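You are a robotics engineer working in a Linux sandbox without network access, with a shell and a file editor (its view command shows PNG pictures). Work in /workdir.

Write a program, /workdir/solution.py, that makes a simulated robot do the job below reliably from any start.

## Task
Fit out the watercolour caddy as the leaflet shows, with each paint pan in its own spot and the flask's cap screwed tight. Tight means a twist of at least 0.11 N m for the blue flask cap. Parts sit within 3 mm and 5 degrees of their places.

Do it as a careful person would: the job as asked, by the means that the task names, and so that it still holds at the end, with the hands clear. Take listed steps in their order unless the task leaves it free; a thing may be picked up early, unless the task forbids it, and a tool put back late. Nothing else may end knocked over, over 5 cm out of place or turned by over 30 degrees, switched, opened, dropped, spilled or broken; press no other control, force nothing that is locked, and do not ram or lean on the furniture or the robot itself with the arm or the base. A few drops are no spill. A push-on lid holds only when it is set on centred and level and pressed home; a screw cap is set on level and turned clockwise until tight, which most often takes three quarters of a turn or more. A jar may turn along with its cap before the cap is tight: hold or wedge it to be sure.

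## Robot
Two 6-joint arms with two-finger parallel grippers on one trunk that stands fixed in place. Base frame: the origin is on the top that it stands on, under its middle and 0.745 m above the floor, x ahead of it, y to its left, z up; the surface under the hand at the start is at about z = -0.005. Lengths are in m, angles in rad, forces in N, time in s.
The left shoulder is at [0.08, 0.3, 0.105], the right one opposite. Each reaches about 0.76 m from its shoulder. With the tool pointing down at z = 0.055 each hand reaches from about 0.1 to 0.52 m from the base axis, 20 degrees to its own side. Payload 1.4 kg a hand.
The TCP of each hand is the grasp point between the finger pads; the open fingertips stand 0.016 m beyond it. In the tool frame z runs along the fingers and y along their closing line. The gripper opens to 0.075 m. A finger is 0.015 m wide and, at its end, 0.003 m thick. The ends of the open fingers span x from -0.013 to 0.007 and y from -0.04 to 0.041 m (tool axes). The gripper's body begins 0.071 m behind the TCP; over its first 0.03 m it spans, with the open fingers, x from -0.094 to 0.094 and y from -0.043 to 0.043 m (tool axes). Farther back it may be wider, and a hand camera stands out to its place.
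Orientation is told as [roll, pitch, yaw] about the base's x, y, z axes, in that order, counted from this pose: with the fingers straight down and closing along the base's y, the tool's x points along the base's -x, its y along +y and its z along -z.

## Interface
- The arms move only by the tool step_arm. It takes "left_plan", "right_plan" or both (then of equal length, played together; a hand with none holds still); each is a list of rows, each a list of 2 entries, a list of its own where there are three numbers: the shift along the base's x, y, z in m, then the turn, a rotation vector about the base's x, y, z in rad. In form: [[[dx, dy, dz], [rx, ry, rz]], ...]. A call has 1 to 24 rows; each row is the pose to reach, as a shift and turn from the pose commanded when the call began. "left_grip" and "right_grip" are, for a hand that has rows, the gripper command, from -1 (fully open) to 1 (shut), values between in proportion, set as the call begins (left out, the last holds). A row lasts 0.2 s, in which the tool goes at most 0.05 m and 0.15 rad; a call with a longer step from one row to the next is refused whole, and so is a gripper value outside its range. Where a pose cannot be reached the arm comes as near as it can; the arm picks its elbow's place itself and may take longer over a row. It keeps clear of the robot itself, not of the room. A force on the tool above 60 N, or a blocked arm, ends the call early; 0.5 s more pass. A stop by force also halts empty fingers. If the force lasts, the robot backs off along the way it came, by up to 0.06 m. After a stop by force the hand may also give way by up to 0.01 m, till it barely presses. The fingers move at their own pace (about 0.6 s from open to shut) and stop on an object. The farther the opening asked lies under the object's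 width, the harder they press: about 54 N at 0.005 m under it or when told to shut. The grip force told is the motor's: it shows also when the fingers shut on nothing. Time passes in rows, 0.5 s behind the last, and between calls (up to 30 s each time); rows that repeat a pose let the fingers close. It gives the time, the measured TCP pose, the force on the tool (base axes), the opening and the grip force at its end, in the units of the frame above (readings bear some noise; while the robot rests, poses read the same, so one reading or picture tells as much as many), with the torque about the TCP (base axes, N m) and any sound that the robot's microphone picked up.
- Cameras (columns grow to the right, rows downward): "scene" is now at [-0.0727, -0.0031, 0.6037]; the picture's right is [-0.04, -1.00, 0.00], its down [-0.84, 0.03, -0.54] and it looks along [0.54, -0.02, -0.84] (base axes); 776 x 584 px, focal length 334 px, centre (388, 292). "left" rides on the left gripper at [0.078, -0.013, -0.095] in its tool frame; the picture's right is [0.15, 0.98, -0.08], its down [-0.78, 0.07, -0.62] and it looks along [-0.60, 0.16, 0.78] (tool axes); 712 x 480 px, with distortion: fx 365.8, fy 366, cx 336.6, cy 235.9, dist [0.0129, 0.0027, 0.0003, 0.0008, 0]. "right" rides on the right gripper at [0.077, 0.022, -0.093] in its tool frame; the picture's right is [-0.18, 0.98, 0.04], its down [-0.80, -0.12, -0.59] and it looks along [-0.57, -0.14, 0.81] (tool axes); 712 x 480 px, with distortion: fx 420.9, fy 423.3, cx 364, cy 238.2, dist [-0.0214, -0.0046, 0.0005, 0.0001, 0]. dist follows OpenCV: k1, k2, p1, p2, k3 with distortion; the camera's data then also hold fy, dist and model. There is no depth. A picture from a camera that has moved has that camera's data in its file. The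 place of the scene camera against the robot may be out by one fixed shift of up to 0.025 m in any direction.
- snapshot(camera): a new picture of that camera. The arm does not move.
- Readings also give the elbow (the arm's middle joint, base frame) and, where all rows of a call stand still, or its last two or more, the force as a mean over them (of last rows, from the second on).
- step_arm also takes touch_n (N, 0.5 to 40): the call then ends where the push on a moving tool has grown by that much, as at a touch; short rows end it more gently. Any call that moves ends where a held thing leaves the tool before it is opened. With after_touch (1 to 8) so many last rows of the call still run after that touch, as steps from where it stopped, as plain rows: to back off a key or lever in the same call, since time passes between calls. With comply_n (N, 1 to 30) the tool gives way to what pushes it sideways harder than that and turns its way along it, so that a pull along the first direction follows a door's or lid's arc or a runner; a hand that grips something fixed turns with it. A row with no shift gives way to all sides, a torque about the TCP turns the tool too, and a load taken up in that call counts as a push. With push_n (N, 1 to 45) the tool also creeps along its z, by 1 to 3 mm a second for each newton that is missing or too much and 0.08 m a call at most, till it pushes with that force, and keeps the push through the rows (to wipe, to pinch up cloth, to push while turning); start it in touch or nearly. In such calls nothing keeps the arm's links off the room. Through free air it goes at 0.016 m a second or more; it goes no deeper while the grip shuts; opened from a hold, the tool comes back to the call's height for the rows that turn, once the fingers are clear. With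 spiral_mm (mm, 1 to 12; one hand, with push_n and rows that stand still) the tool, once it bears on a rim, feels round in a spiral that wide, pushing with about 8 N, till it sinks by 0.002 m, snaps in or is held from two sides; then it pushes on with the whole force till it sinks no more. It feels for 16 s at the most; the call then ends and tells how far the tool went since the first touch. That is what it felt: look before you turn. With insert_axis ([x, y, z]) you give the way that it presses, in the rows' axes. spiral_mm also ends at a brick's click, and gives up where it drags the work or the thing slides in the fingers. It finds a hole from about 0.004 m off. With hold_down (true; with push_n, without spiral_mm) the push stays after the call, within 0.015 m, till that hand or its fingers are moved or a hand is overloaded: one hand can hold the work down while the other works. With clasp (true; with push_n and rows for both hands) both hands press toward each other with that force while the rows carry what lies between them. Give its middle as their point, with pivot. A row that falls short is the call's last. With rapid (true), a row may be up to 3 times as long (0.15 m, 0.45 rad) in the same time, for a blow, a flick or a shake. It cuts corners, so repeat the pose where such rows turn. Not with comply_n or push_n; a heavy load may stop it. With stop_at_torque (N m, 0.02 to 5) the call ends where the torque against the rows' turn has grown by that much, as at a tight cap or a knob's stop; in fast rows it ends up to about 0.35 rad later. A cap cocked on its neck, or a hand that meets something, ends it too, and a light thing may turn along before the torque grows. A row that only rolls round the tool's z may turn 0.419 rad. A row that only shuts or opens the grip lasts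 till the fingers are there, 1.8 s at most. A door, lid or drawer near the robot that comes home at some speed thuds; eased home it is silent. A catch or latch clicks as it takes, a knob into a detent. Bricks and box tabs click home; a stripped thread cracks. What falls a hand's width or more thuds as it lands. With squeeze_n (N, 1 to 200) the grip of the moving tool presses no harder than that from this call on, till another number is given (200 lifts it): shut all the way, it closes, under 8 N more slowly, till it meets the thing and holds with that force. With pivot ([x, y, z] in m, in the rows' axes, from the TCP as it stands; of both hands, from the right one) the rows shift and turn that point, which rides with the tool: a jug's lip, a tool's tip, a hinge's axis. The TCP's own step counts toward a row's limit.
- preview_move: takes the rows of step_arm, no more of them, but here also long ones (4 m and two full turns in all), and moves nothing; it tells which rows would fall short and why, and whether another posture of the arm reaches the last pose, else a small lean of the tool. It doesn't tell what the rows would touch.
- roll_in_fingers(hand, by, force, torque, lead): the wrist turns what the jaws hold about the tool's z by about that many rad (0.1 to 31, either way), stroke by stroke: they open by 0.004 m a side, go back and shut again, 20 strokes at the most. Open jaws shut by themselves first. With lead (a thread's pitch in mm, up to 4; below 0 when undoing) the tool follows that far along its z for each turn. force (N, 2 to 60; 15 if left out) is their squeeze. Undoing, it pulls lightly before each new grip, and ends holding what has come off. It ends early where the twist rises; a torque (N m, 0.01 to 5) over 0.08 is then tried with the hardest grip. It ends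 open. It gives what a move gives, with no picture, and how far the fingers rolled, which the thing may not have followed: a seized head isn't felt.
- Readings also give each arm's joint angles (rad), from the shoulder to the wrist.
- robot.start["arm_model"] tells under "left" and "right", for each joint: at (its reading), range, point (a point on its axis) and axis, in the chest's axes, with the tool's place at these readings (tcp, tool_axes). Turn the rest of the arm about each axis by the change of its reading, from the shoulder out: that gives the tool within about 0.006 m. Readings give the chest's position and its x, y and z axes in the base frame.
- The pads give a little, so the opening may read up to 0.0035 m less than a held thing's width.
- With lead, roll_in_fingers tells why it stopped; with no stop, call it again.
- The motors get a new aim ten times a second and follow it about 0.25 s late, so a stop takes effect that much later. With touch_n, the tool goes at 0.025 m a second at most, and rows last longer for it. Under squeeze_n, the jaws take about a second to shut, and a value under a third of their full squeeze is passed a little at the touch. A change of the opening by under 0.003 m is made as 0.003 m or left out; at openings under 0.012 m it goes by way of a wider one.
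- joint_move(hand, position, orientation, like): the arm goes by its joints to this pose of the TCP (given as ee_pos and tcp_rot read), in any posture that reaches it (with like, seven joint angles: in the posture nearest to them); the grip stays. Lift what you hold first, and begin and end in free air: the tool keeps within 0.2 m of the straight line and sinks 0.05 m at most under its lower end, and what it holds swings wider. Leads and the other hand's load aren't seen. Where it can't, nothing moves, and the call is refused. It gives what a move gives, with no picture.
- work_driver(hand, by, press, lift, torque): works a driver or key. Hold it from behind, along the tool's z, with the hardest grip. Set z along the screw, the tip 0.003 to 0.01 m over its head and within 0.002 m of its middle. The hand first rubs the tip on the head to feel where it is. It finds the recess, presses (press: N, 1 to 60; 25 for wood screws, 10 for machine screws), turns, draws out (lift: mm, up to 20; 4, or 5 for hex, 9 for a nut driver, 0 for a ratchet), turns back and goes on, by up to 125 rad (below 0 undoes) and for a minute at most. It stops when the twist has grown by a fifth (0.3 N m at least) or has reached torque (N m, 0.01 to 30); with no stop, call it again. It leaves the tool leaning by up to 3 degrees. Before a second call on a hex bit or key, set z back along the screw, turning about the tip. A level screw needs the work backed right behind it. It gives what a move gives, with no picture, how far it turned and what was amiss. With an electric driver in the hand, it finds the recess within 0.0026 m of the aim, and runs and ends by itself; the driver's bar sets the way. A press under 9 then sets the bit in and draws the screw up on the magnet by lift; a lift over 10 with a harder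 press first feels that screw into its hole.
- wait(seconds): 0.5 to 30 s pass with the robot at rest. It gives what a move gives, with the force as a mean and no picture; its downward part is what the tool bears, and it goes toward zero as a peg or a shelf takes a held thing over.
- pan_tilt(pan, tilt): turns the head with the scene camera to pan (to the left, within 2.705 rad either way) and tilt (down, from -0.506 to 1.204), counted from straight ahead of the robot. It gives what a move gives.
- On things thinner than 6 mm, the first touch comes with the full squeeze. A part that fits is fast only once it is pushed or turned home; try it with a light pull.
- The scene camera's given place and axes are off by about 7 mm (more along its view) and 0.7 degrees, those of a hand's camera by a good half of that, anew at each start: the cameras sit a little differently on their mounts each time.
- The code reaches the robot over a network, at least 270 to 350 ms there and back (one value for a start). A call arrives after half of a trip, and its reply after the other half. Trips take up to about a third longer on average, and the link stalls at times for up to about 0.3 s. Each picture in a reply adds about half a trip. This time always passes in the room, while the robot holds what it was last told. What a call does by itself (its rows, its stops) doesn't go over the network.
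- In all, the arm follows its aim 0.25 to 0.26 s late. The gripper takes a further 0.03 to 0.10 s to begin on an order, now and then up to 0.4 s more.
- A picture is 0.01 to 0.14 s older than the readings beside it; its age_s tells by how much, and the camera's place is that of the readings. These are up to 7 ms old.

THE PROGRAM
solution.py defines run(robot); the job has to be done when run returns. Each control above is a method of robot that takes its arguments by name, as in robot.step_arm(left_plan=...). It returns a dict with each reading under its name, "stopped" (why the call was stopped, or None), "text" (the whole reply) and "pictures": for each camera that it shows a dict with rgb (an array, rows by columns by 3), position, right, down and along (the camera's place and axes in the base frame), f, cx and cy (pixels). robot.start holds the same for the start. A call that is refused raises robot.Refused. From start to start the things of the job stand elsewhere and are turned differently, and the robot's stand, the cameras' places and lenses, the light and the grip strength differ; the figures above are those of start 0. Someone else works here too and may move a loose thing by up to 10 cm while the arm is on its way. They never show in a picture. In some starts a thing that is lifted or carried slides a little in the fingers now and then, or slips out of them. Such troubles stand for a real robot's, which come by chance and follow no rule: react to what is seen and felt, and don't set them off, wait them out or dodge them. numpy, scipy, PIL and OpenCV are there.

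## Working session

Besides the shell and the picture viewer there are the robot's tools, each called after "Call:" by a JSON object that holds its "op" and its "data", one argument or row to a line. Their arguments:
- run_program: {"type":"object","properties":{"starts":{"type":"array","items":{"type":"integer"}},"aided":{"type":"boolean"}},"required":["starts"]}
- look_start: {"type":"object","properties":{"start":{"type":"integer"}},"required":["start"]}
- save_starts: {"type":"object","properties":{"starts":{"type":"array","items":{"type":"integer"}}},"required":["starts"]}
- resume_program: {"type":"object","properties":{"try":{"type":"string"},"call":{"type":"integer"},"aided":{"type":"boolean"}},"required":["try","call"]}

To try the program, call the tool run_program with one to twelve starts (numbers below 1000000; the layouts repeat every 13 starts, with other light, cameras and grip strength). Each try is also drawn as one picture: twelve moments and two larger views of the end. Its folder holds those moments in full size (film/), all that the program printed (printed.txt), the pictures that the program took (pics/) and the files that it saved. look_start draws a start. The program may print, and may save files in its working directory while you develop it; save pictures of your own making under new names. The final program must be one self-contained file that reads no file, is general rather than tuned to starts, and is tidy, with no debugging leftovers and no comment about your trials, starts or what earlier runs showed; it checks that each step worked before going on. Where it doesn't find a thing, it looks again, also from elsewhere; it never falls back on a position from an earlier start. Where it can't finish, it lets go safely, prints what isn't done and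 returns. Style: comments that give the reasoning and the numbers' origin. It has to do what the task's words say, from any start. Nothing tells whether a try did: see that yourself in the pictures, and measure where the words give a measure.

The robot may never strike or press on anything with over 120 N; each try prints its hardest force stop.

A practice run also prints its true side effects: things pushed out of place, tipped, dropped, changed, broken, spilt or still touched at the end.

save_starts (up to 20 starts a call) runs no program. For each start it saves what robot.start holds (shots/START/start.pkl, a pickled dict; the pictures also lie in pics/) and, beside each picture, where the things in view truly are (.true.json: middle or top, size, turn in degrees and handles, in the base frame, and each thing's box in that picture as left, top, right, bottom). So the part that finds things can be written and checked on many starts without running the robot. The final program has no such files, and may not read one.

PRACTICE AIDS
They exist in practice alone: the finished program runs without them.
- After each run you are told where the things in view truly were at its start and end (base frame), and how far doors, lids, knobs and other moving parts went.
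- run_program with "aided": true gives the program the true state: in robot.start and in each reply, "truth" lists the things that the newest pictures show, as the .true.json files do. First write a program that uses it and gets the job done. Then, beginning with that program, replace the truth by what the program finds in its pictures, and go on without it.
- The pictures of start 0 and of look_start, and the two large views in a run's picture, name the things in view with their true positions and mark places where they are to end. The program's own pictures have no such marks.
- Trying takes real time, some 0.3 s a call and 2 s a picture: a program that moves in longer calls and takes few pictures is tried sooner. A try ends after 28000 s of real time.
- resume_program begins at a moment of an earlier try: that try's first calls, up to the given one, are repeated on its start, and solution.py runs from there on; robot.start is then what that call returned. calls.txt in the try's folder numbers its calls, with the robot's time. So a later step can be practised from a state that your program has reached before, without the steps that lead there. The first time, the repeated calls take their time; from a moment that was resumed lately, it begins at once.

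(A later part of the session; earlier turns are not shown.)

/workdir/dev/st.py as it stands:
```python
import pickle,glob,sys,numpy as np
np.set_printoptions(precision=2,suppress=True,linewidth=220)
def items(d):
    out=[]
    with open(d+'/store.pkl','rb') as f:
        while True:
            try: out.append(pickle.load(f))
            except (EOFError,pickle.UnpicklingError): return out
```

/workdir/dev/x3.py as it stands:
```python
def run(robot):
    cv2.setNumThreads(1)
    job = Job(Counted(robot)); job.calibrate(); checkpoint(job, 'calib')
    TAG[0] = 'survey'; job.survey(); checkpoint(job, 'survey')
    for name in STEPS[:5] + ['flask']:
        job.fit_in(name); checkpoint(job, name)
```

Call:
{"op": "run_program", "data": {
  "starts": [52,54,55],
  "aided": true
}}

```text
start 52: the program ran to its end; ended at 457 s after 238 calls; force stops 0; side effects: none; picture: runs/010_start52/film.png
truly, at the start (base frame, m): walnut watercolour caddy middle [0.305, 0.12, 0.024], turned -97.0 degrees; black pan rack middle [0.453, 0.102, 0.015], turned 83.0 degrees; black pan rack middle [0.409, -0.26, 0.015], turned 83.0 degrees; yellow paint pan middle [0.245, -0.165, 0.015], turned -11.0 degrees; orange paint pan middle [0.41, 0.376, 0.015], turned 71.0 degrees; red paint pan middle [0.336, 0.383, 0.015], turned 143.0 degrees; pink paint pan middle [0.347, -0.268, 0.015], turned -104.0 degrees; purple paint pan middle [0.299, -0.222, 0.015], turned 65.0 degrees; blue paint pan middle [0.289, 0.304, 0.015], turned -61.0 degrees; teal paint pan middle [0.355, 0.334, 0.015], turned 69.0 degrees; green paint pan middle [0.301, -0.181, 0.015], turned -101.0 degrees; beige paint pan middle [0.284, 0.4, 0.015], turned -34.0 degrees; brown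 paint pan middle [0.407, 0.331, 0.015], turned -109.0 degrees; grey paint pan middle [0.245, -0.22, 0.015], turned -29.0 degrees; black paint pan middle [0.365, -0.184, 0.015], turned 65.0 degrees; square water flask middle [0.337, -0.334, 0.04], turned -154.0 degrees
truly, at the end (base frame, m): walnut watercolour caddy middle [0.305, 0.12, 0.024], turned -97.0 degrees; black pan rack middle [0.385, 0.157, 0.029], turned 83.0 degrees; black pan rack middle [0.326, 0.164, 0.029], turned -97.0 degrees; yellow paint pan middle [0.393, 0.224, 0.04], turned 83.0 degrees; orange paint pan middle [0.39, 0.197, 0.04], turned 84.0 degrees; red paint pan middle [0.389, 0.17, 0.043], turned -98.0 degrees; pink paint pan middle [0.347, -0.268, 0.015], turned -104.0 degrees; purple paint pan middle [0.299, -0.222, 0.015], turned 65.0 degrees; blue paint pan middle [0.289, 0.304, 0.015], turned -61.0 degrees; teal paint pan middle [0.355, 0.334, 0.015], turned 69.0 degrees; green paint pan middle [0.301, -0.181, 0.015], turned -101.0 degrees; beige paint pan middle [0.284, 0.4, 0.015], turned -34.0 degrees; brown paint pan middle [0.408, 0.331, 0.015], turned -109.0 degrees; grey paint pan middle [0.245, -0.22, 0.015], turned -29.0 degrees; black paint pan middle [0.365, -0.184, 0.015], turned 65.0 degrees; square water flask middle [0.364, 0.04, 0.045], turned -33.0 degrees

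start 54: the program crashed; ended at 385 s after 176 calls; force stops 0; side effects: none; picture: runs/010_start54/film.png
truly, at the start (base frame, m): walnut watercolour caddy middle [0.327, 0.17, 0.019], turned -96.0 degrees; black pan rack middle [0.475, 0.127, 0.01], turned 84.0 degrees; black pan rack middle [0.43, -0.192, 0.01], turned 83.0 degrees; yellow paint pan middle [0.338, -0.096, 0.01], turned -115.0 degrees; orange paint pan middle [0.29, 0.416, 0.01], turned -178.0 degrees; red paint pan middle [0.448, 0.401, 0.01], turned 27.0 degrees; pink paint pan middle [0.422, 0.338, 0.01], turned 134.0 degrees; purple paint pan middle [0.365, 0.341, 0.01], turned -120.0 degrees; blue paint pan middle [0.243, -0.192, 0.01], turned 105.0 degrees; teal paint pan middle [0.359, -0.159, 0.01], turned -133.0 degrees; green paint pan middle [0.277, -0.095, 0.01], turned -72.0 degrees; beige paint pan middle [0.325, -0.182, 0.01], turned -126.0 degrees; brown paint pan middle [0.298, 0.36, 0.01], turned -34.0 degrees; grey paint pan middle [0.398, 0.398, 0.01], turned 135.0 degrees; black paint pan middle [0.388, -0.125, 0.01], turned 150.0 degrees; square water flask middle [0.368, -0.236, 0.035], turned 17.0 degrees
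truly, at the end (base frame, m): walnut watercolour caddy middle [0.327, 0.17, 0.019], turned -96.0 degrees; black pan rack middle [0.405, 0.209, 0.024], turned 84.0 degrees; black pan rack middle [0.347, 0.215, 0.024], turned -96.0 degrees; yellow paint pan middle [0.413, 0.275, 0.035], turned -97.0 degrees; orange paint pan middle [0.29, 0.416, 0.01], turned -178.0 degrees; red paint pan middle [0.448, 0.401, 0.01], turned 27.0 degrees; pink paint pan middle [0.423, 0.338, 0.01], turned 134.0 degrees; purple paint pan middle [0.365, 0.341, 0.01], turned -120.0 degrees; blue paint pan middle [0.243, -0.192, 0.01], turned 105.0 degrees; teal paint pan middle [0.359, -0.159, 0.01], turned -133.0 degrees; green paint pan middle [0.277, -0.095, 0.01], turned -72.0 degrees; beige paint pan middle [0.325, -0.182, 0.01], turned -126.0 degrees; brown paint pan middle [0.298, 0.36, 0.01], turned -34.0 degrees; grey paint pan middle [0.398, 0.398, 0.01], turned 135.0 degrees; black paint pan middle [0.388, -0.125, 0.01], turned 150.0 degrees; square water flask middle [0.368, -0.236, 0.035], turned 17.0 degrees
Traceback (most recent call last):
  File "solution.py", line 1389, in run
    job.fit_in(name); checkpoint(job, name)
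    ~~~~~~~~~~^^^^^^
  File "solution.py", line 1316, in fit_in
    thing = min((thing for thing in self.map.things if not thing.seated and thing.name in (name, name.split()[-1])),
ValueError: min() iterable argument is empty

start 55: the program crashed; ended at 449 s after 213 calls; force stops 0; side effects: none; picture: runs/010_start55/film.png
truly, at the start (base frame, m): walnut watercolour caddy middle [0.253, 0.187, 0.018], turned -84.0 degrees; black pan rack middle [0.398, 0.205, 0.009], turned 92.0 degrees; black pan rack middle [0.427, -0.146, 0.009], turned -90.0 degrees; yellow paint pan middle [0.376, -0.152, 0.009], turned -105.0 degrees; orange paint pan middle [0.369, -0.1, 0.009], turned -97.0 degrees; pink paint pan middle [0.327, -0.141, 0.009], turned 31.0 degrees; purple paint pan middle [0.312, 0.453, 0.009], turned -176.0 degrees; blue paint pan middle [0.265, -0.155, 0.009], turned 44.0 degrees; teal paint pan middle [0.331, 0.362, 0.009], turned -95.0 degrees; beige paint pan middle [0.316, -0.083, 0.009], turned 137.0 degrees; brown paint pan middle [0.177, 0.446, 0.009], turned 61.0 degrees; grey paint pan middle [0.271, 0.366, 0.009], turned 78.0 degrees; black paint pan middle [0.255, -0.087, 0.009], turned 81.0 degrees; square water flask middle [0.368, -0.215, 0.033], turned 70.0 degrees; small rinsing cup middle [0.462, -0.28, 0.02], turned 60.0 degrees; twin mixing dish middle [0.26, -0.305, 0.01], turned 21.0 degrees
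truly, at the end (base frame, m): walnut watercolour caddy middle [0.253, 0.187, 0.018], turned -84.0 degrees; black pan rack middle [0.319, 0.24, 0.023], turned 96.0 degrees; black pan rack middle [0.263, 0.234, 0.023], turned -84.0 degrees; yellow paint pan middle [0.312, 0.305, 0.033], turned -84.0 degrees; orange paint pan middle [0.315, 0.278, 0.033], turned -84.0 degrees; pink paint pan middle [0.327, -0.14, 0.009], turned 31.0 degrees; purple paint pan middle [0.312, 0.453, 0.009], turned -176.0 degrees; blue paint pan middle [0.265, -0.155, 0.009], turned 44.0 degrees; teal paint pan middle [0.331, 0.362, 0.009], turned -95.0 degrees; beige paint pan middle [0.316, -0.083, 0.009], turned 137.0 degrees; grey paint pan middle [0.271, 0.366, 0.009], turned 78.0 degrees; black paint pan middle [0.255, -0.086, 0.009], turned 81.0 degrees; square water flask middle [0.368, -0.215, 0.033], turned 70.0 degrees; small rinsing cup middle [0.462, -0.28, 0.02], turned 60.0 degrees; twin mixing dish middle [0.26, -0.305, 0.01], turned 21.0 degrees; pink block eraser middle [0.358, -0.291, 0.01], turned -48.0 degrees
Traceback (most recent call last):
  File "solution.py", line 1389, in run
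    job.fit_in(name); checkpoint(job, name)
    ~~~~~~~~~~^^^^^^
  File "solution.py", line 1321, in fit_in
    self.take(thing, take)
    ~~~~~~~~~^^^^^^^^^^^^^
  File "solution.py", line 1248, in take
    view = self.hover(stance, thing, False)
  File "solution.py", line 1242, in hover
    self.travel(arm, arm.raised(arm.solve(tool), rise), thing if loaded else None, opening=None if loaded else FULL_OPENING)
    ~~~~~~~~~~~^^^^^^^^^^^^^^^^^^^^^^^^^^^^^^^^^^^^^^^^^^^^^^^^^^^^^^^^^^^^^^^^^^^^^^^^^^^^^^^^^^^^^^^^^^^^^^^^^^^^^^^^^^^^^
  File "solution.py", line 1194, in travel
    arm.move(corners + [goal], **options)
    ~~~~~~~~^^^^^^^^^^^^^^^^^^^^^^^^^^^^^
  File "solution.py", line 722, in move
    self.play(list(self.rows(corners, stride)) + [corners[-1]], **options)
    ~~~~~~~~~^^^^^^^^^^^^^^^^^^^^^^^^^^^^^^^^^^^^^^^^^^^^^^^^^^^^^^^^^^^^^
  File "solution.py", line 706, in play
    self.send(chunk, **options)
    ~~~~~~~~~^^^^^^^^^^^^^^^^^^
  File "solution.py", line 685, in send
    raise Trouble(f"the {self.side} arm was stopped: {reply['stopped'] or 'out of reach'}")
<run_path>.Trouble: the left arm was stopped: out of reach
```

```bash
cd /workdir; awk '/CHECKPOINT survey/{f=1} f' runs/010_start52/notes.txt | grep -v ' play \| grip ' | cut -c1-150 | head -130
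```

```text
[100] CHECKPOINT survey cpu 41 t 218
[100] ROUTE far rack left True 0.61 0.763 0 0.041
[103] track rack 0.861 0.751 [ -1.2  -1.6   0.9 -15.7   5.4  -6.1]
[106] stray [ 0.3 -0.  -4.4  0.   1.3  0. ] gap 0.006 cost 0.588 dw -0.3
[108] held rack 0.749 0.595 [-1.9 -0.1  0.8 -1.2  6.8 -0.8]
[108] caddy 0.885 133 [-0.9 -0.3 -0.6 -3.4  3.3 -0.7]
[111]   at ready [-2.6 -1.4  7.5] [-1.1  3.1  0.1] [-0.3 -0.1 -1. ]
[112] held rack 0.734 0.595 [ 0.1 -0.  -0.2 -1.6  3.3 -2.2]
[112] caddy 0.857 124 [ 0.1  0.7 -0.3 -2.5  1.6 -2.2]
[112]   at seen [-3.1 -2.1  6.9] [-1.4  3.3  0.3] [-0.3 -0.1 -1. ]
[113]   at down [-0.7 -1.2  2.2] [-1.   2.5  0.1] [ 0.5 -0.6 -0.6]
[114]   at drag [ 0.3 -0.2  1. ] [-1.8  3.3  0.1] [-1.  -1.5 -0.1]
[115]   at level [ 0.5 -0.7  1.9] [-0.4  0.1  0.1] [ 0.9 -1.1  2.1]
[116]   at press [ 0.2 -0.7  2.1] [-0.4  0.1  0.1] [-0.7  2.1  8.7]
[117]   at open [-3.  -0.5  2.5] [-0.4  0.7  0.1] [-1.6 -0.5  4.5]
[120] caddy 0.884 155 [ 0.5 -0.1 -1.1 -1.6  1.9 -0. ]
[120] SEATED far rack 0.681 0.802 [-0.5 -0.3  1.3 -3.5  4.1  2.7] [([0.007, 0.042], 0)]
[120] CHECKPOINT far rack cpu 42 t 255
[120] ROUTE near rack right False 0.419 0.703 0 0.041
[124] track rack 0.751 0.729 [-0.6  1.   0.7 -9.8 -2.1  2.9]
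[124] track pink pan 0.827 1.0 [-1.3  1.7 -0.8 11.2  3.8  9. ]
[129] stray [-0.4  0.  -0.9 -0.   0.9 -0. ] gap 0.006 cost 0.413 dw -0.3
[134] ROUTE near rack left True 1.194 0.743 0 0.041
[138] track rack 0.94 0.784 [  0.7  -0.1   2.5  -5.1   4.  -11.5]
[143] stray [ 0.5 -0.  -2.5  0.   0.5  0. ] gap 0.006 cost 1.492 dw -0.3
[145] held rack 0.833 0.622 [-0.   0.4 -0.4 12.1 -2.1  2.3]
[145] caddy 0.884 237 [-0.3 -0.7 -0.  -0.9 -3.3 -0.9]
[147]   at ready [-1.8 -1.9  9.2] [ 1.1 -2.9 -0.1] [ 0.2  0.1 -1.5]
[148] held rack 0.894 0.622 [ 0.1 -0.  -0.1  4.2  1.9 -0. ]
[148] caddy 0.892 226 [-0.2  0.2 -0.4  0.5 -3.1  0.7]
[148]   at seen [-1.6 -2.   9.6] [ 1.  -3.1 -0.1] [ 0.2  0.1 -1.5]
[149]   at down [-1.4 -1.1  4.4] [ 1.  -2.6  0.2] [-0.1  0.3  0.1]
[150]   at drag [1.4 0.4 1.3] [ 1.8 -3.2 -0. ] [-1.7 -0.7 -0.3]
[151]   at level [ 1.3 -0.5  2.3] [ 0.2 -0.3 -0.2] [ 0.6  0.3 -0.9]
[152]   at press [ 1.1 -0.5  2.5] [ 0.1 -0.  -0.1] [ 0.6 -1.1  5.9]
[153]   at open [ 4.  -0.6  3.4] [ 0.1  1.  -0. ] [ 0.5 -1.8  3. ]
[156] caddy 0.881 239 [ 0.8 -0.5  0.1 -2.4 -6.9 -1.9]
[156] SEATED near rack 0.866 0.783 [ 0.6  0.   0.4 -3.4  3.7 -0.7] [([0.007, 0.042], 0)]
[156] CHECKPOINT near rack cpu 44 t 324
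[156] ROUTE yellow pan left True 1.222 1.302 0.625 0.022
[158] track yellow pan 0.713 1.0 [-1.6 -1.2  5.8 -1.9  0.6  2.7]
[158] track green pan 0.814 0.931 [  1.5  -3.    1.9 -16.7   1.7  -5.9]
[158] track grey pan 0.731 1.0 [  1.4  -3.6   4.3 -16.2   0.5 -15. ]
[163] stray [-1.8 -0.  -1.1  0.  -8.   0. ] gap 0.006 cost 1.39 dw -0.8
[165] held yellow pan 0.977 0.455 [  0.3  -0.1   0.1   1.8 -18.4  -3.8]
[165] caddy 0.877 251 [-0.8  2.2 -0.8  3.4  2.6 -1.2]
[167]   at ready [-2.1 -1.4 10.5] [-5.2  3.6 -0. ] [-0.2  0.6  0.3]
[168] held yellow pan 0.965 0.465 [ 0.2 -0.  -0.2 -0.4 -9.4 -0.6]
[168] caddy 0.84 272 [ 0.6 -0.6 -1.1  4.1  1.4 -2.7]
[168]   at seen [-3.  -0.6 10.9] [-5.2  3.1  0.2] [-0.2  0.6  0.3]
[169]   at down [-1.2 -1.   4.7] [-5.3  3.4  0.2] [0.6 1.5 1. ]
[170]   at drag [0.1 0.1 2. ] [-5.5  4.1  0. ] [-2.1 -0.4 -0.1]
[171]   at level [-0.2  0.4  1.4] [-0.6  0.7 -0. ] [ 1.2 -0.3  1.1]
[172]   at press [-0.4  0.8  1.1] [-0.4  0.4  0.1] [ 0.3 -0.3  4.2]
[173]   at open [-0.5  0.9  1.5] [-0.5  0.5 -0. ] [-0.9  0.   0.1]
[176] caddy 0.847 265 [ 0.3  0.2 -0.5  3.8  4.8  2.9]
[176] SEATED yellow pan 0.96 1.0 [-0.3  0.2  1.3  1.9  9.   1.6] [([0.007, 0.042], 0), ([0.031, 0.048], 0)]
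[176] CHECKPOINT yellow pan cpu 44 t 356
[176] ROUTE orange pan left True 0.472 0.787 0 0.033
[178] track orange pan 0.892 1.0 [-1.1  0.7  0.6 21.8 -9.7  4.4]
[178] track brown pan 0.994 0.472 [-1.9  0.1  0.6 -0.8  0.2 -1.4]
[183] stray [-0.1 -0.  -2.4  0.  -2.5  0. ] gap 0.006 cost 0.458 dw -0.7
[185] held orange pan 0.81 0.64 [-0.9 -0.1  0.3  0.3 60.1 -0.8]
[185] caddy 0.831 342 [-0.4 -0.4 -0.1 -3.3  1.3  4.3]
[186]   at ready [-2.5 -1.7 12.2] [-5.2  3.5  0.2] [-0.9  0.4  0.5]
[187] held orange pan 0.792 0.64 [-0.  -0.   0.1 -0.1  2.3 -0.8]
[187] caddy 0.846 354 [-0.2  0.2 -0.4 -1.7  0.5  1.1]
[187]   at seen [-2.2 -1.9 12.2] [-5.5  3.5  0.2] [-0.9  0.4  0.5]
[188]   at down [-2.2 -1.4  4.5] [-5.3  3.6 -0. ] [-0.3 -0.3  3.2]
[189]   at drag [0.6 0.6 2.5] [-5.4  4.1 -0.3] [-2.  -0.6  0. ]
[190]   at level [0.9 0.8 2.1] [-0.4  0.3 -0.2] [0.7 0.8 0.4]
[191]   at press [0.7 0.9 2.3] [-0.4 -0.  -0. ] [1.3 1.2 3.7]
[192]   at open [0.8 0.6 2.3] [-0.3 -0.1  0.1] [1.6 0.4 1.3]
[195] caddy 0.749 413 [ 0.6 -0.5  0.4 -4.4 -4.  -2.1]
[195] SEATED orange pan 0.948 1.0 [ 0.1  0.3  0.2 10.9 -0.3  5.2] [([0.007, 0.042], 0), ([0.031, 0.048], 0)]
[195] CHECKPOINT orange pan cpu 45 t 385
[195] ROUTE red pan left True 0.403 0.788 0 0.033
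[198] track red pan 0.88 1.0 [-0.5 -0.6  0.2 -0.   0.4 -0.3]
[198] track teal pan 0.865 0.95 [ 0.4 -1.2  0.3  3.4 -0.5  0.3]
[203] stray [-1.4  0.  -2.6 -0.  -3.6  0. ] gap 0.006 cost 0.406 dw -0.7
[206] held red pan 0.772 0.618 [-1.2 -0.1  0.5 -3.4 78.4  4.6]
[206] caddy 0.814 411 [-0.2 -0.2  0.3 -2.8 -4.6  0.6]
[209]   at ready [-2.5 -1.8 10.9] [-5.2  3.6  0. ] [-1.2  1.3  0. ]
[210] held red pan 0.754 0.618 [-0.4 -0.   0.4 -1.9 11.3  2. ]
[210] caddy 0.801 430 [-0.2 -0.2  1.  -2.6 -5.7 -0.5]
[210]   at seen [-2.4 -1.4  9.5] [-5.9  3.8 -0. ] [-1.2  1.3  0. ]
[211]   at down [-2.  -1.   3.2] [-5.   3.5  0. ] [0.4 0.5 0.2]
[212]   at drag [1.9 2.3 3.7] [-5.1  3.7 -0.1] [-0.7  0.6  0. ]
[213]   at level [2.9 3.  5.1] [ 0.  -0.5  0.3] [ 1.4 -0.1  1.9]
[214]   at press [3.  2.7 4.7] [-0.1 -0.8  0.4] [0.1 0.9 6.7]
[215]   at open [1.  1.2 0.5] [ 0.2 -0.1  0.3] [ 0.1 -1.1  1.9]
[218] caddy 0.718 533 [ 0.4  0.3  0.6 -3.6 -6.3 -1. ]
[218] SEATED red pan 0.629 1.0 [  1.8   2.2   0.8   6.5 -17.7 121.3] [([0.007, 0.042], 0), ([0.031, 0.054], 13)]
[218] CHECKPOINT red pan cpu 45 t 422
[218] ROUTE flask right True 0.982 1.377 0.625 0.035
[221] track flask 0.72 1.0 [ -1.7   0.4   1.5   1.7 -12.   -2.3]
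[224] stray [-0.3 -0.   0.4  0.  -0.9 -0. ] gap 0.006 cost 0.985 dw -0.2
[226] held flask 0.646 0.673 [ -1.5   0.3   1.5  -8.8 -10.   -2.2]
[226] caddy 0.602 391 [ 0.5 -0.5  0.2  1.2 -3.9 -1.5]
[229]   at ready [-1.9 -3.1 14.4] [3.6 3.3 0.3] [ 0.5  0.  -1.1]
[230] held flask 0.64 0.663 [ 0.7 -0.  -0.7 -1.2  6.7 -5.7]
[230] caddy 0.813 275 [-0.3  0.9 -0.2  3.2 -4.2  3.9]
[230]   at seen [-4.2 -3.1 15.3] [3.7 3.7 0.4] [ 0.5  0.  -1.1]
[231]   at down [-1.9 -2.7  9.7] [ 3.6  3.3 -0.1] [0.4 0.4 1.8]
[232]   at drag [-1.8 -0.9 10. ] [ 3.8  3.8 -0.1] [-2.1 -1.3 -0.2]
[233]   at level [-1.5 -1.4 12.1] [ 0.1  0.2 -0. ] [1.6 0.4 2.3]
[234]   at press [-1.  -1.3 12.3] [-0.4 -0.5 -0.1] [0.3 0.9 9.3]
[235]   at open [-0.7 -0.5  1.5] [ 0.  -0.2 -0.2] [ 0.  -0.7  0.9]
[238] caddy 0.644 599 [-0.3  0.3  0.2  4.6 -2.4 -0.2]
[238] SEATED flask 0.415 1.0 [-1.1  3.6 -1.5 -0.9 -1.5 -6.6] [([0.007, 0.042], 0), ([0.027, 0.062], 90)]
[238] CHECKPOINT flask cpu 46 t 457
```

```bash
cd /workdir; grep guess runs/010_start54/notes.txt | tail -7| cut -c1-150; tail -4 runs/010_start55/notes.txt | cut -c1-400; grep -h TEXT runs/010*/notes.txt | cut -d' ' -f2- | cut -c1-120 | sort | uniq -c | sort -rn | head
```

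```text
[101] guess eraser 0.82 [0.897 0.79  0.773 0.696 0.375] free TAKEN [  50.8 -518.4   -0.5] 100
[101] guess dish 0.748 [0.958 0.887] free TAKEN [ -31.8 -508.6    0.6] 58
[101] guess flask 0.742 [0.798 0.793 0.636 0.515] free TAKEN [  83.3 -402.6   -1.5] 16
[101] guess pan 0.596 [0.921 0.467] free TAKEN [-51.  186.4  -0.9] 57
[101] guess pan 0.559 [0.66  0.617 0.334] free  [ -19.6 -267.2   -0. ] 19
[101] guess pan 0.553 [0.86] free  [-64.6 241.3  -0.2] 91
[101] guess pan 0.55 [0.851] free  [ -46.6 -372.3   -1.1] 15
[211] CHECKPOINT orange pan cpu 42 t 438
[211] ROUTE red pan left False 1.612 1.31 0.625 0.021
[213] TEXT left hand out of reach, approached as far as the arm can: row 17 (row 17: the arm would meet the robot's body; short by 0.016 m and 0.0 rad)
[213] STOP left None
      1 TEXT left hand out of reach, approached as far as the arm can: row 17 (row 17: the arm would meet the robot's body; shor
```

```bash
cd /workdir && ls && wc -l src/* dev/dbg.py dev/u.py dev/x3.py && cat src/a_geom.py src/b_edges.py
```

```text
dev
pics
runs
shots
solution.py
src
start0
v
  119 src/a_geom.py
   72 src/b_edges.py
  203 src/c_view.py
  136 src/d_parts.py
  209 src/e_arm.py
  124 src/f_calib.py
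  188 src/g_find.py
   95 src/h_plan.py
  168 src/i_job.py
   49 dev/dbg.py
   34 dev/u.py
    6 dev/x3.py
 1403 total
from collections import namedtuple
from copy import copy
from functools import lru_cache

import cv2
import numpy as np
from scipy.optimize import least_squares, linear_sum_assignment

MM = 0.001
DEG = np.pi / 180
X, Y, Z = np.eye(3)


class Trouble(Exception):
    """A step did not go as planned; the message says how."""


# ---------------------------------------------------------------- poses (4 x 4 matrices)

def turn(vector):
    return cv2.Rodrigues(np.asarray(vector, float))[0]


def frame(position=(0, 0, 0), rotation=None):
    pose = np.eye(4)
    pose[:3, 3] = position
    if rotation is not None:
        pose[:3, :3] = rotation
    return pose


def upright(position, yaw=0.0):
    return frame(position, turn(Z * yaw))


def inverse(pose):
    return frame(-pose[:3, :3].T @ pose[:3, 3], pose[:3, :3].T)


def carry(pose, points):
    return np.asarray(points) @ pose[:3, :3].T + pose[:3, 3]


def twist(six):
    return frame(six[:3], turn(six[3:]))


def untwist(pose):
    return np.concatenate([pose[:3, 3], cv2.Rodrigues(pose[:3, :3])[0].ravel()])


def difference(a, b):
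    """Shift and turn, in the outer frame's axes, that take pose a to pose b."""
    return untwist(frame(b[:3, 3] - a[:3, 3], b[:3, :3] @ a[:3, :3].T))


def nudged(pose, shift=(0, 0, 0), rotation=(0, 0, 0)):
    """The pose shifted, and turned about its own origin, in the outer frame's axes."""
    return frame(pose[:3, 3] + shift, turn(rotation) @ pose[:3, :3])


def blend(a, b, part):
    step = difference(a, b) * part
    return nudged(a, step[:3], step[3:])


def yaw_of(pose):
    return np.arctan2(pose[1, 0] - pose[0, 1], pose[0, 0] + pose[1, 1])


def tilt_of(pose):
    return np.arccos(np.clip(pose[2, 2], -1, 1))


def wrapped(angle, period=2 * np.pi):
    return (angle + period / 2) % period - period / 2


def from_axes(position, axes):
    """Pose from rounded axes, made orthogonal again."""
    u, _, vt = np.linalg.svd(np.array(axes, float).T)
    return frame(position, u @ vt)


def trust(shift_mm, turn_deg):
    """Information matrix of a pose known to these standard deviations (one, or one per axis)."""
    return np.diag(np.r_[np.ones(3) * shift_mm * MM, np.ones(3) * turn_deg * DEG] ** -2.0)


def grid(*axes):
    return np.stack(np.meshgrid(*axes, indexing='ij'), -1).reshape(-1, len(axes))


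class Solid:
    """A box or cylinder that stands on its pose's origin."""

    def __init__(self, pose, size, round_=False):
        self.pose, self.size, self.radius = pose, size, size[0] / 2 * round_

    def top(self):
        return self.pose[2, 3] + self.size[2]

    def distance(self, points):
        """How far the points are from it, below zero inside. What lies under it counts as inside."""
        local = (points - self.pose[:3, 3]) @ self.pose[:3, :3]
        beyond = np.abs(local[:, :2]) - self.size[:2] / 2 + self.radius
        beside = np.linalg.norm(beyond.clip(0), axis=1) + beyond.max(1).clip(None, 0) - self.radius
        return np.maximum(beside, local[:, 2] - self.size[2])

    def hides(self, eye, points):
        origin = (eye - self.pose[:3, 3]) @ self.pose[:3, :3]
        rays = (points - eye) @ self.pose[:3, :3] + 1e-12
        a, b = (self.size * (-0.5, -0.5, 0) - origin) / rays, (self.size * (0.5, 0.5, 1) - origin) / rays
        enter, leave = np.minimum(a, b).max(1), np.maximum(a, b).min(1)
        return (enter < leave) & (enter < 0.995) & (leave > 0)


def clearance(points, solids):
    return min((solid.distance(points).min() for solid in solids), default=np.inf)
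# ---------------------------------------------------------------- edge models
# A model is a table of samples along a thing's edges. Columns: point, tangent, the normals of
# the two faces that meet there, the direction of the darker side (zero if it may be either), and
# a flag for rounded surfaces, whose samples show only where they lie on the outline.

NOWHERE = np.zeros(3)


def edge(a, b, face1, face2, dark=NOWHERE, rounded=False, step=3.0):
    a, b = np.array(a, float), np.array(b, float)
    length = np.linalg.norm(b - a)
    count = max(1, round(length / step))
    points = a + (np.arange(count)[:, None] + 0.5) / count * (b - a)
    return np.c_[points, np.tile(np.r_[(b - a) / length, face1, face2, dark, rounded], (count, 1))]


def sides(centre, size, inset=0.0):
    """The four sides of a level rectangle: start, end and outward normal."""
    for out, along in ((X, Y), (-X, Y), (Y, X), (-Y, X)):
        middle = np.array(centre, float) + out * np.r_[size, 0] / 2
        half = along * (np.r_[size, 0] / 2 - inset)
        yield middle - half, middle + half, out


def rim(centre, size, step=3.0):
    """Rim of a rectangular hollow, or of a dark patch: it is darker inside than outside."""
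    return np.vstack([edge(a, b, Z, Z, -out, step=step) for a, b, out in sides(centre, size, 1.0)])


def block(size, height, step=3.0):
    edges = []
    for a, b, out in sides((0, 0, 0), size, 1.0):
        edges += [edge(a + Z * height, b + Z * height, Z, out, step=step), edge(a, b, out, out, step=step)]
    for sx in (-1, 1):
        for sy in (-1, 1):
            foot = np.array([sx * size[0] / 2, sy * size[1] / 2, 0])
            edges.append(edge(foot + Z, foot + Z * (height - 1), X * sx, Y * sy, step=step))
    return np.vstack(edges)


def ring(centre, radius, kind, count=32):
    """A level circle: the 'top' or 'foot' edge of a cylinder, or the rim of a 'hollow'."""
    angles = (np.arange(count) + 0.5) * 2 * np.pi / count
    out = np.c_[np.cos(angles), np.sin(angles), np.zeros(count)]
    up = np.tile(Z, (count, 1))
    faces = {'top': (up, out, 0 * out), 'foot': (out, out, 0 * out), 'hollow': (up, up, -out)}[kind]
    return np.c_[(out * radius + centre, np.cross(Z, out)) + faces + (np.zeros(count),)]


def mantle(profile, centre=NOWHERE, first=0.0, span=2 * np.pi, step=3.0):
    """A surface turned about the vertical, from (height, radius) pairs, in facets of 10 degrees."""
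    facet = 10 * DEG
    out = lambda angle: np.array([np.cos(angle), np.sin(angle), 0])
    edges = []
    for (z0, r0), (z1, r1) in zip(profile, profile[1:]):
        slope = Z * (r0 - r1) / (z1 - z0)
        for angle in np.arange(first + facet / 2, first + span, facet):
            edges.append(edge(centre + out(angle) * r0 + Z * z0, centre + out(angle) * r1 + Z * z1,
                              out(angle - facet / 2) + slope, out(angle + facet / 2) + slope,
                              rounded=True, step=step))
    return np.vstack(edges)


def moved(edges, pose):
    result = edges.copy()
    result[:, :15] = (edges[:, :15].reshape(-1, 3) @ pose[:3, :3].T).reshape(-1, 15)
    result[:, :3] += pose[:3, 3]
    return result


def scaled(edges, factor):
    return np.c_[edges[:, :3] * factor, edges[:, 3:]]
```

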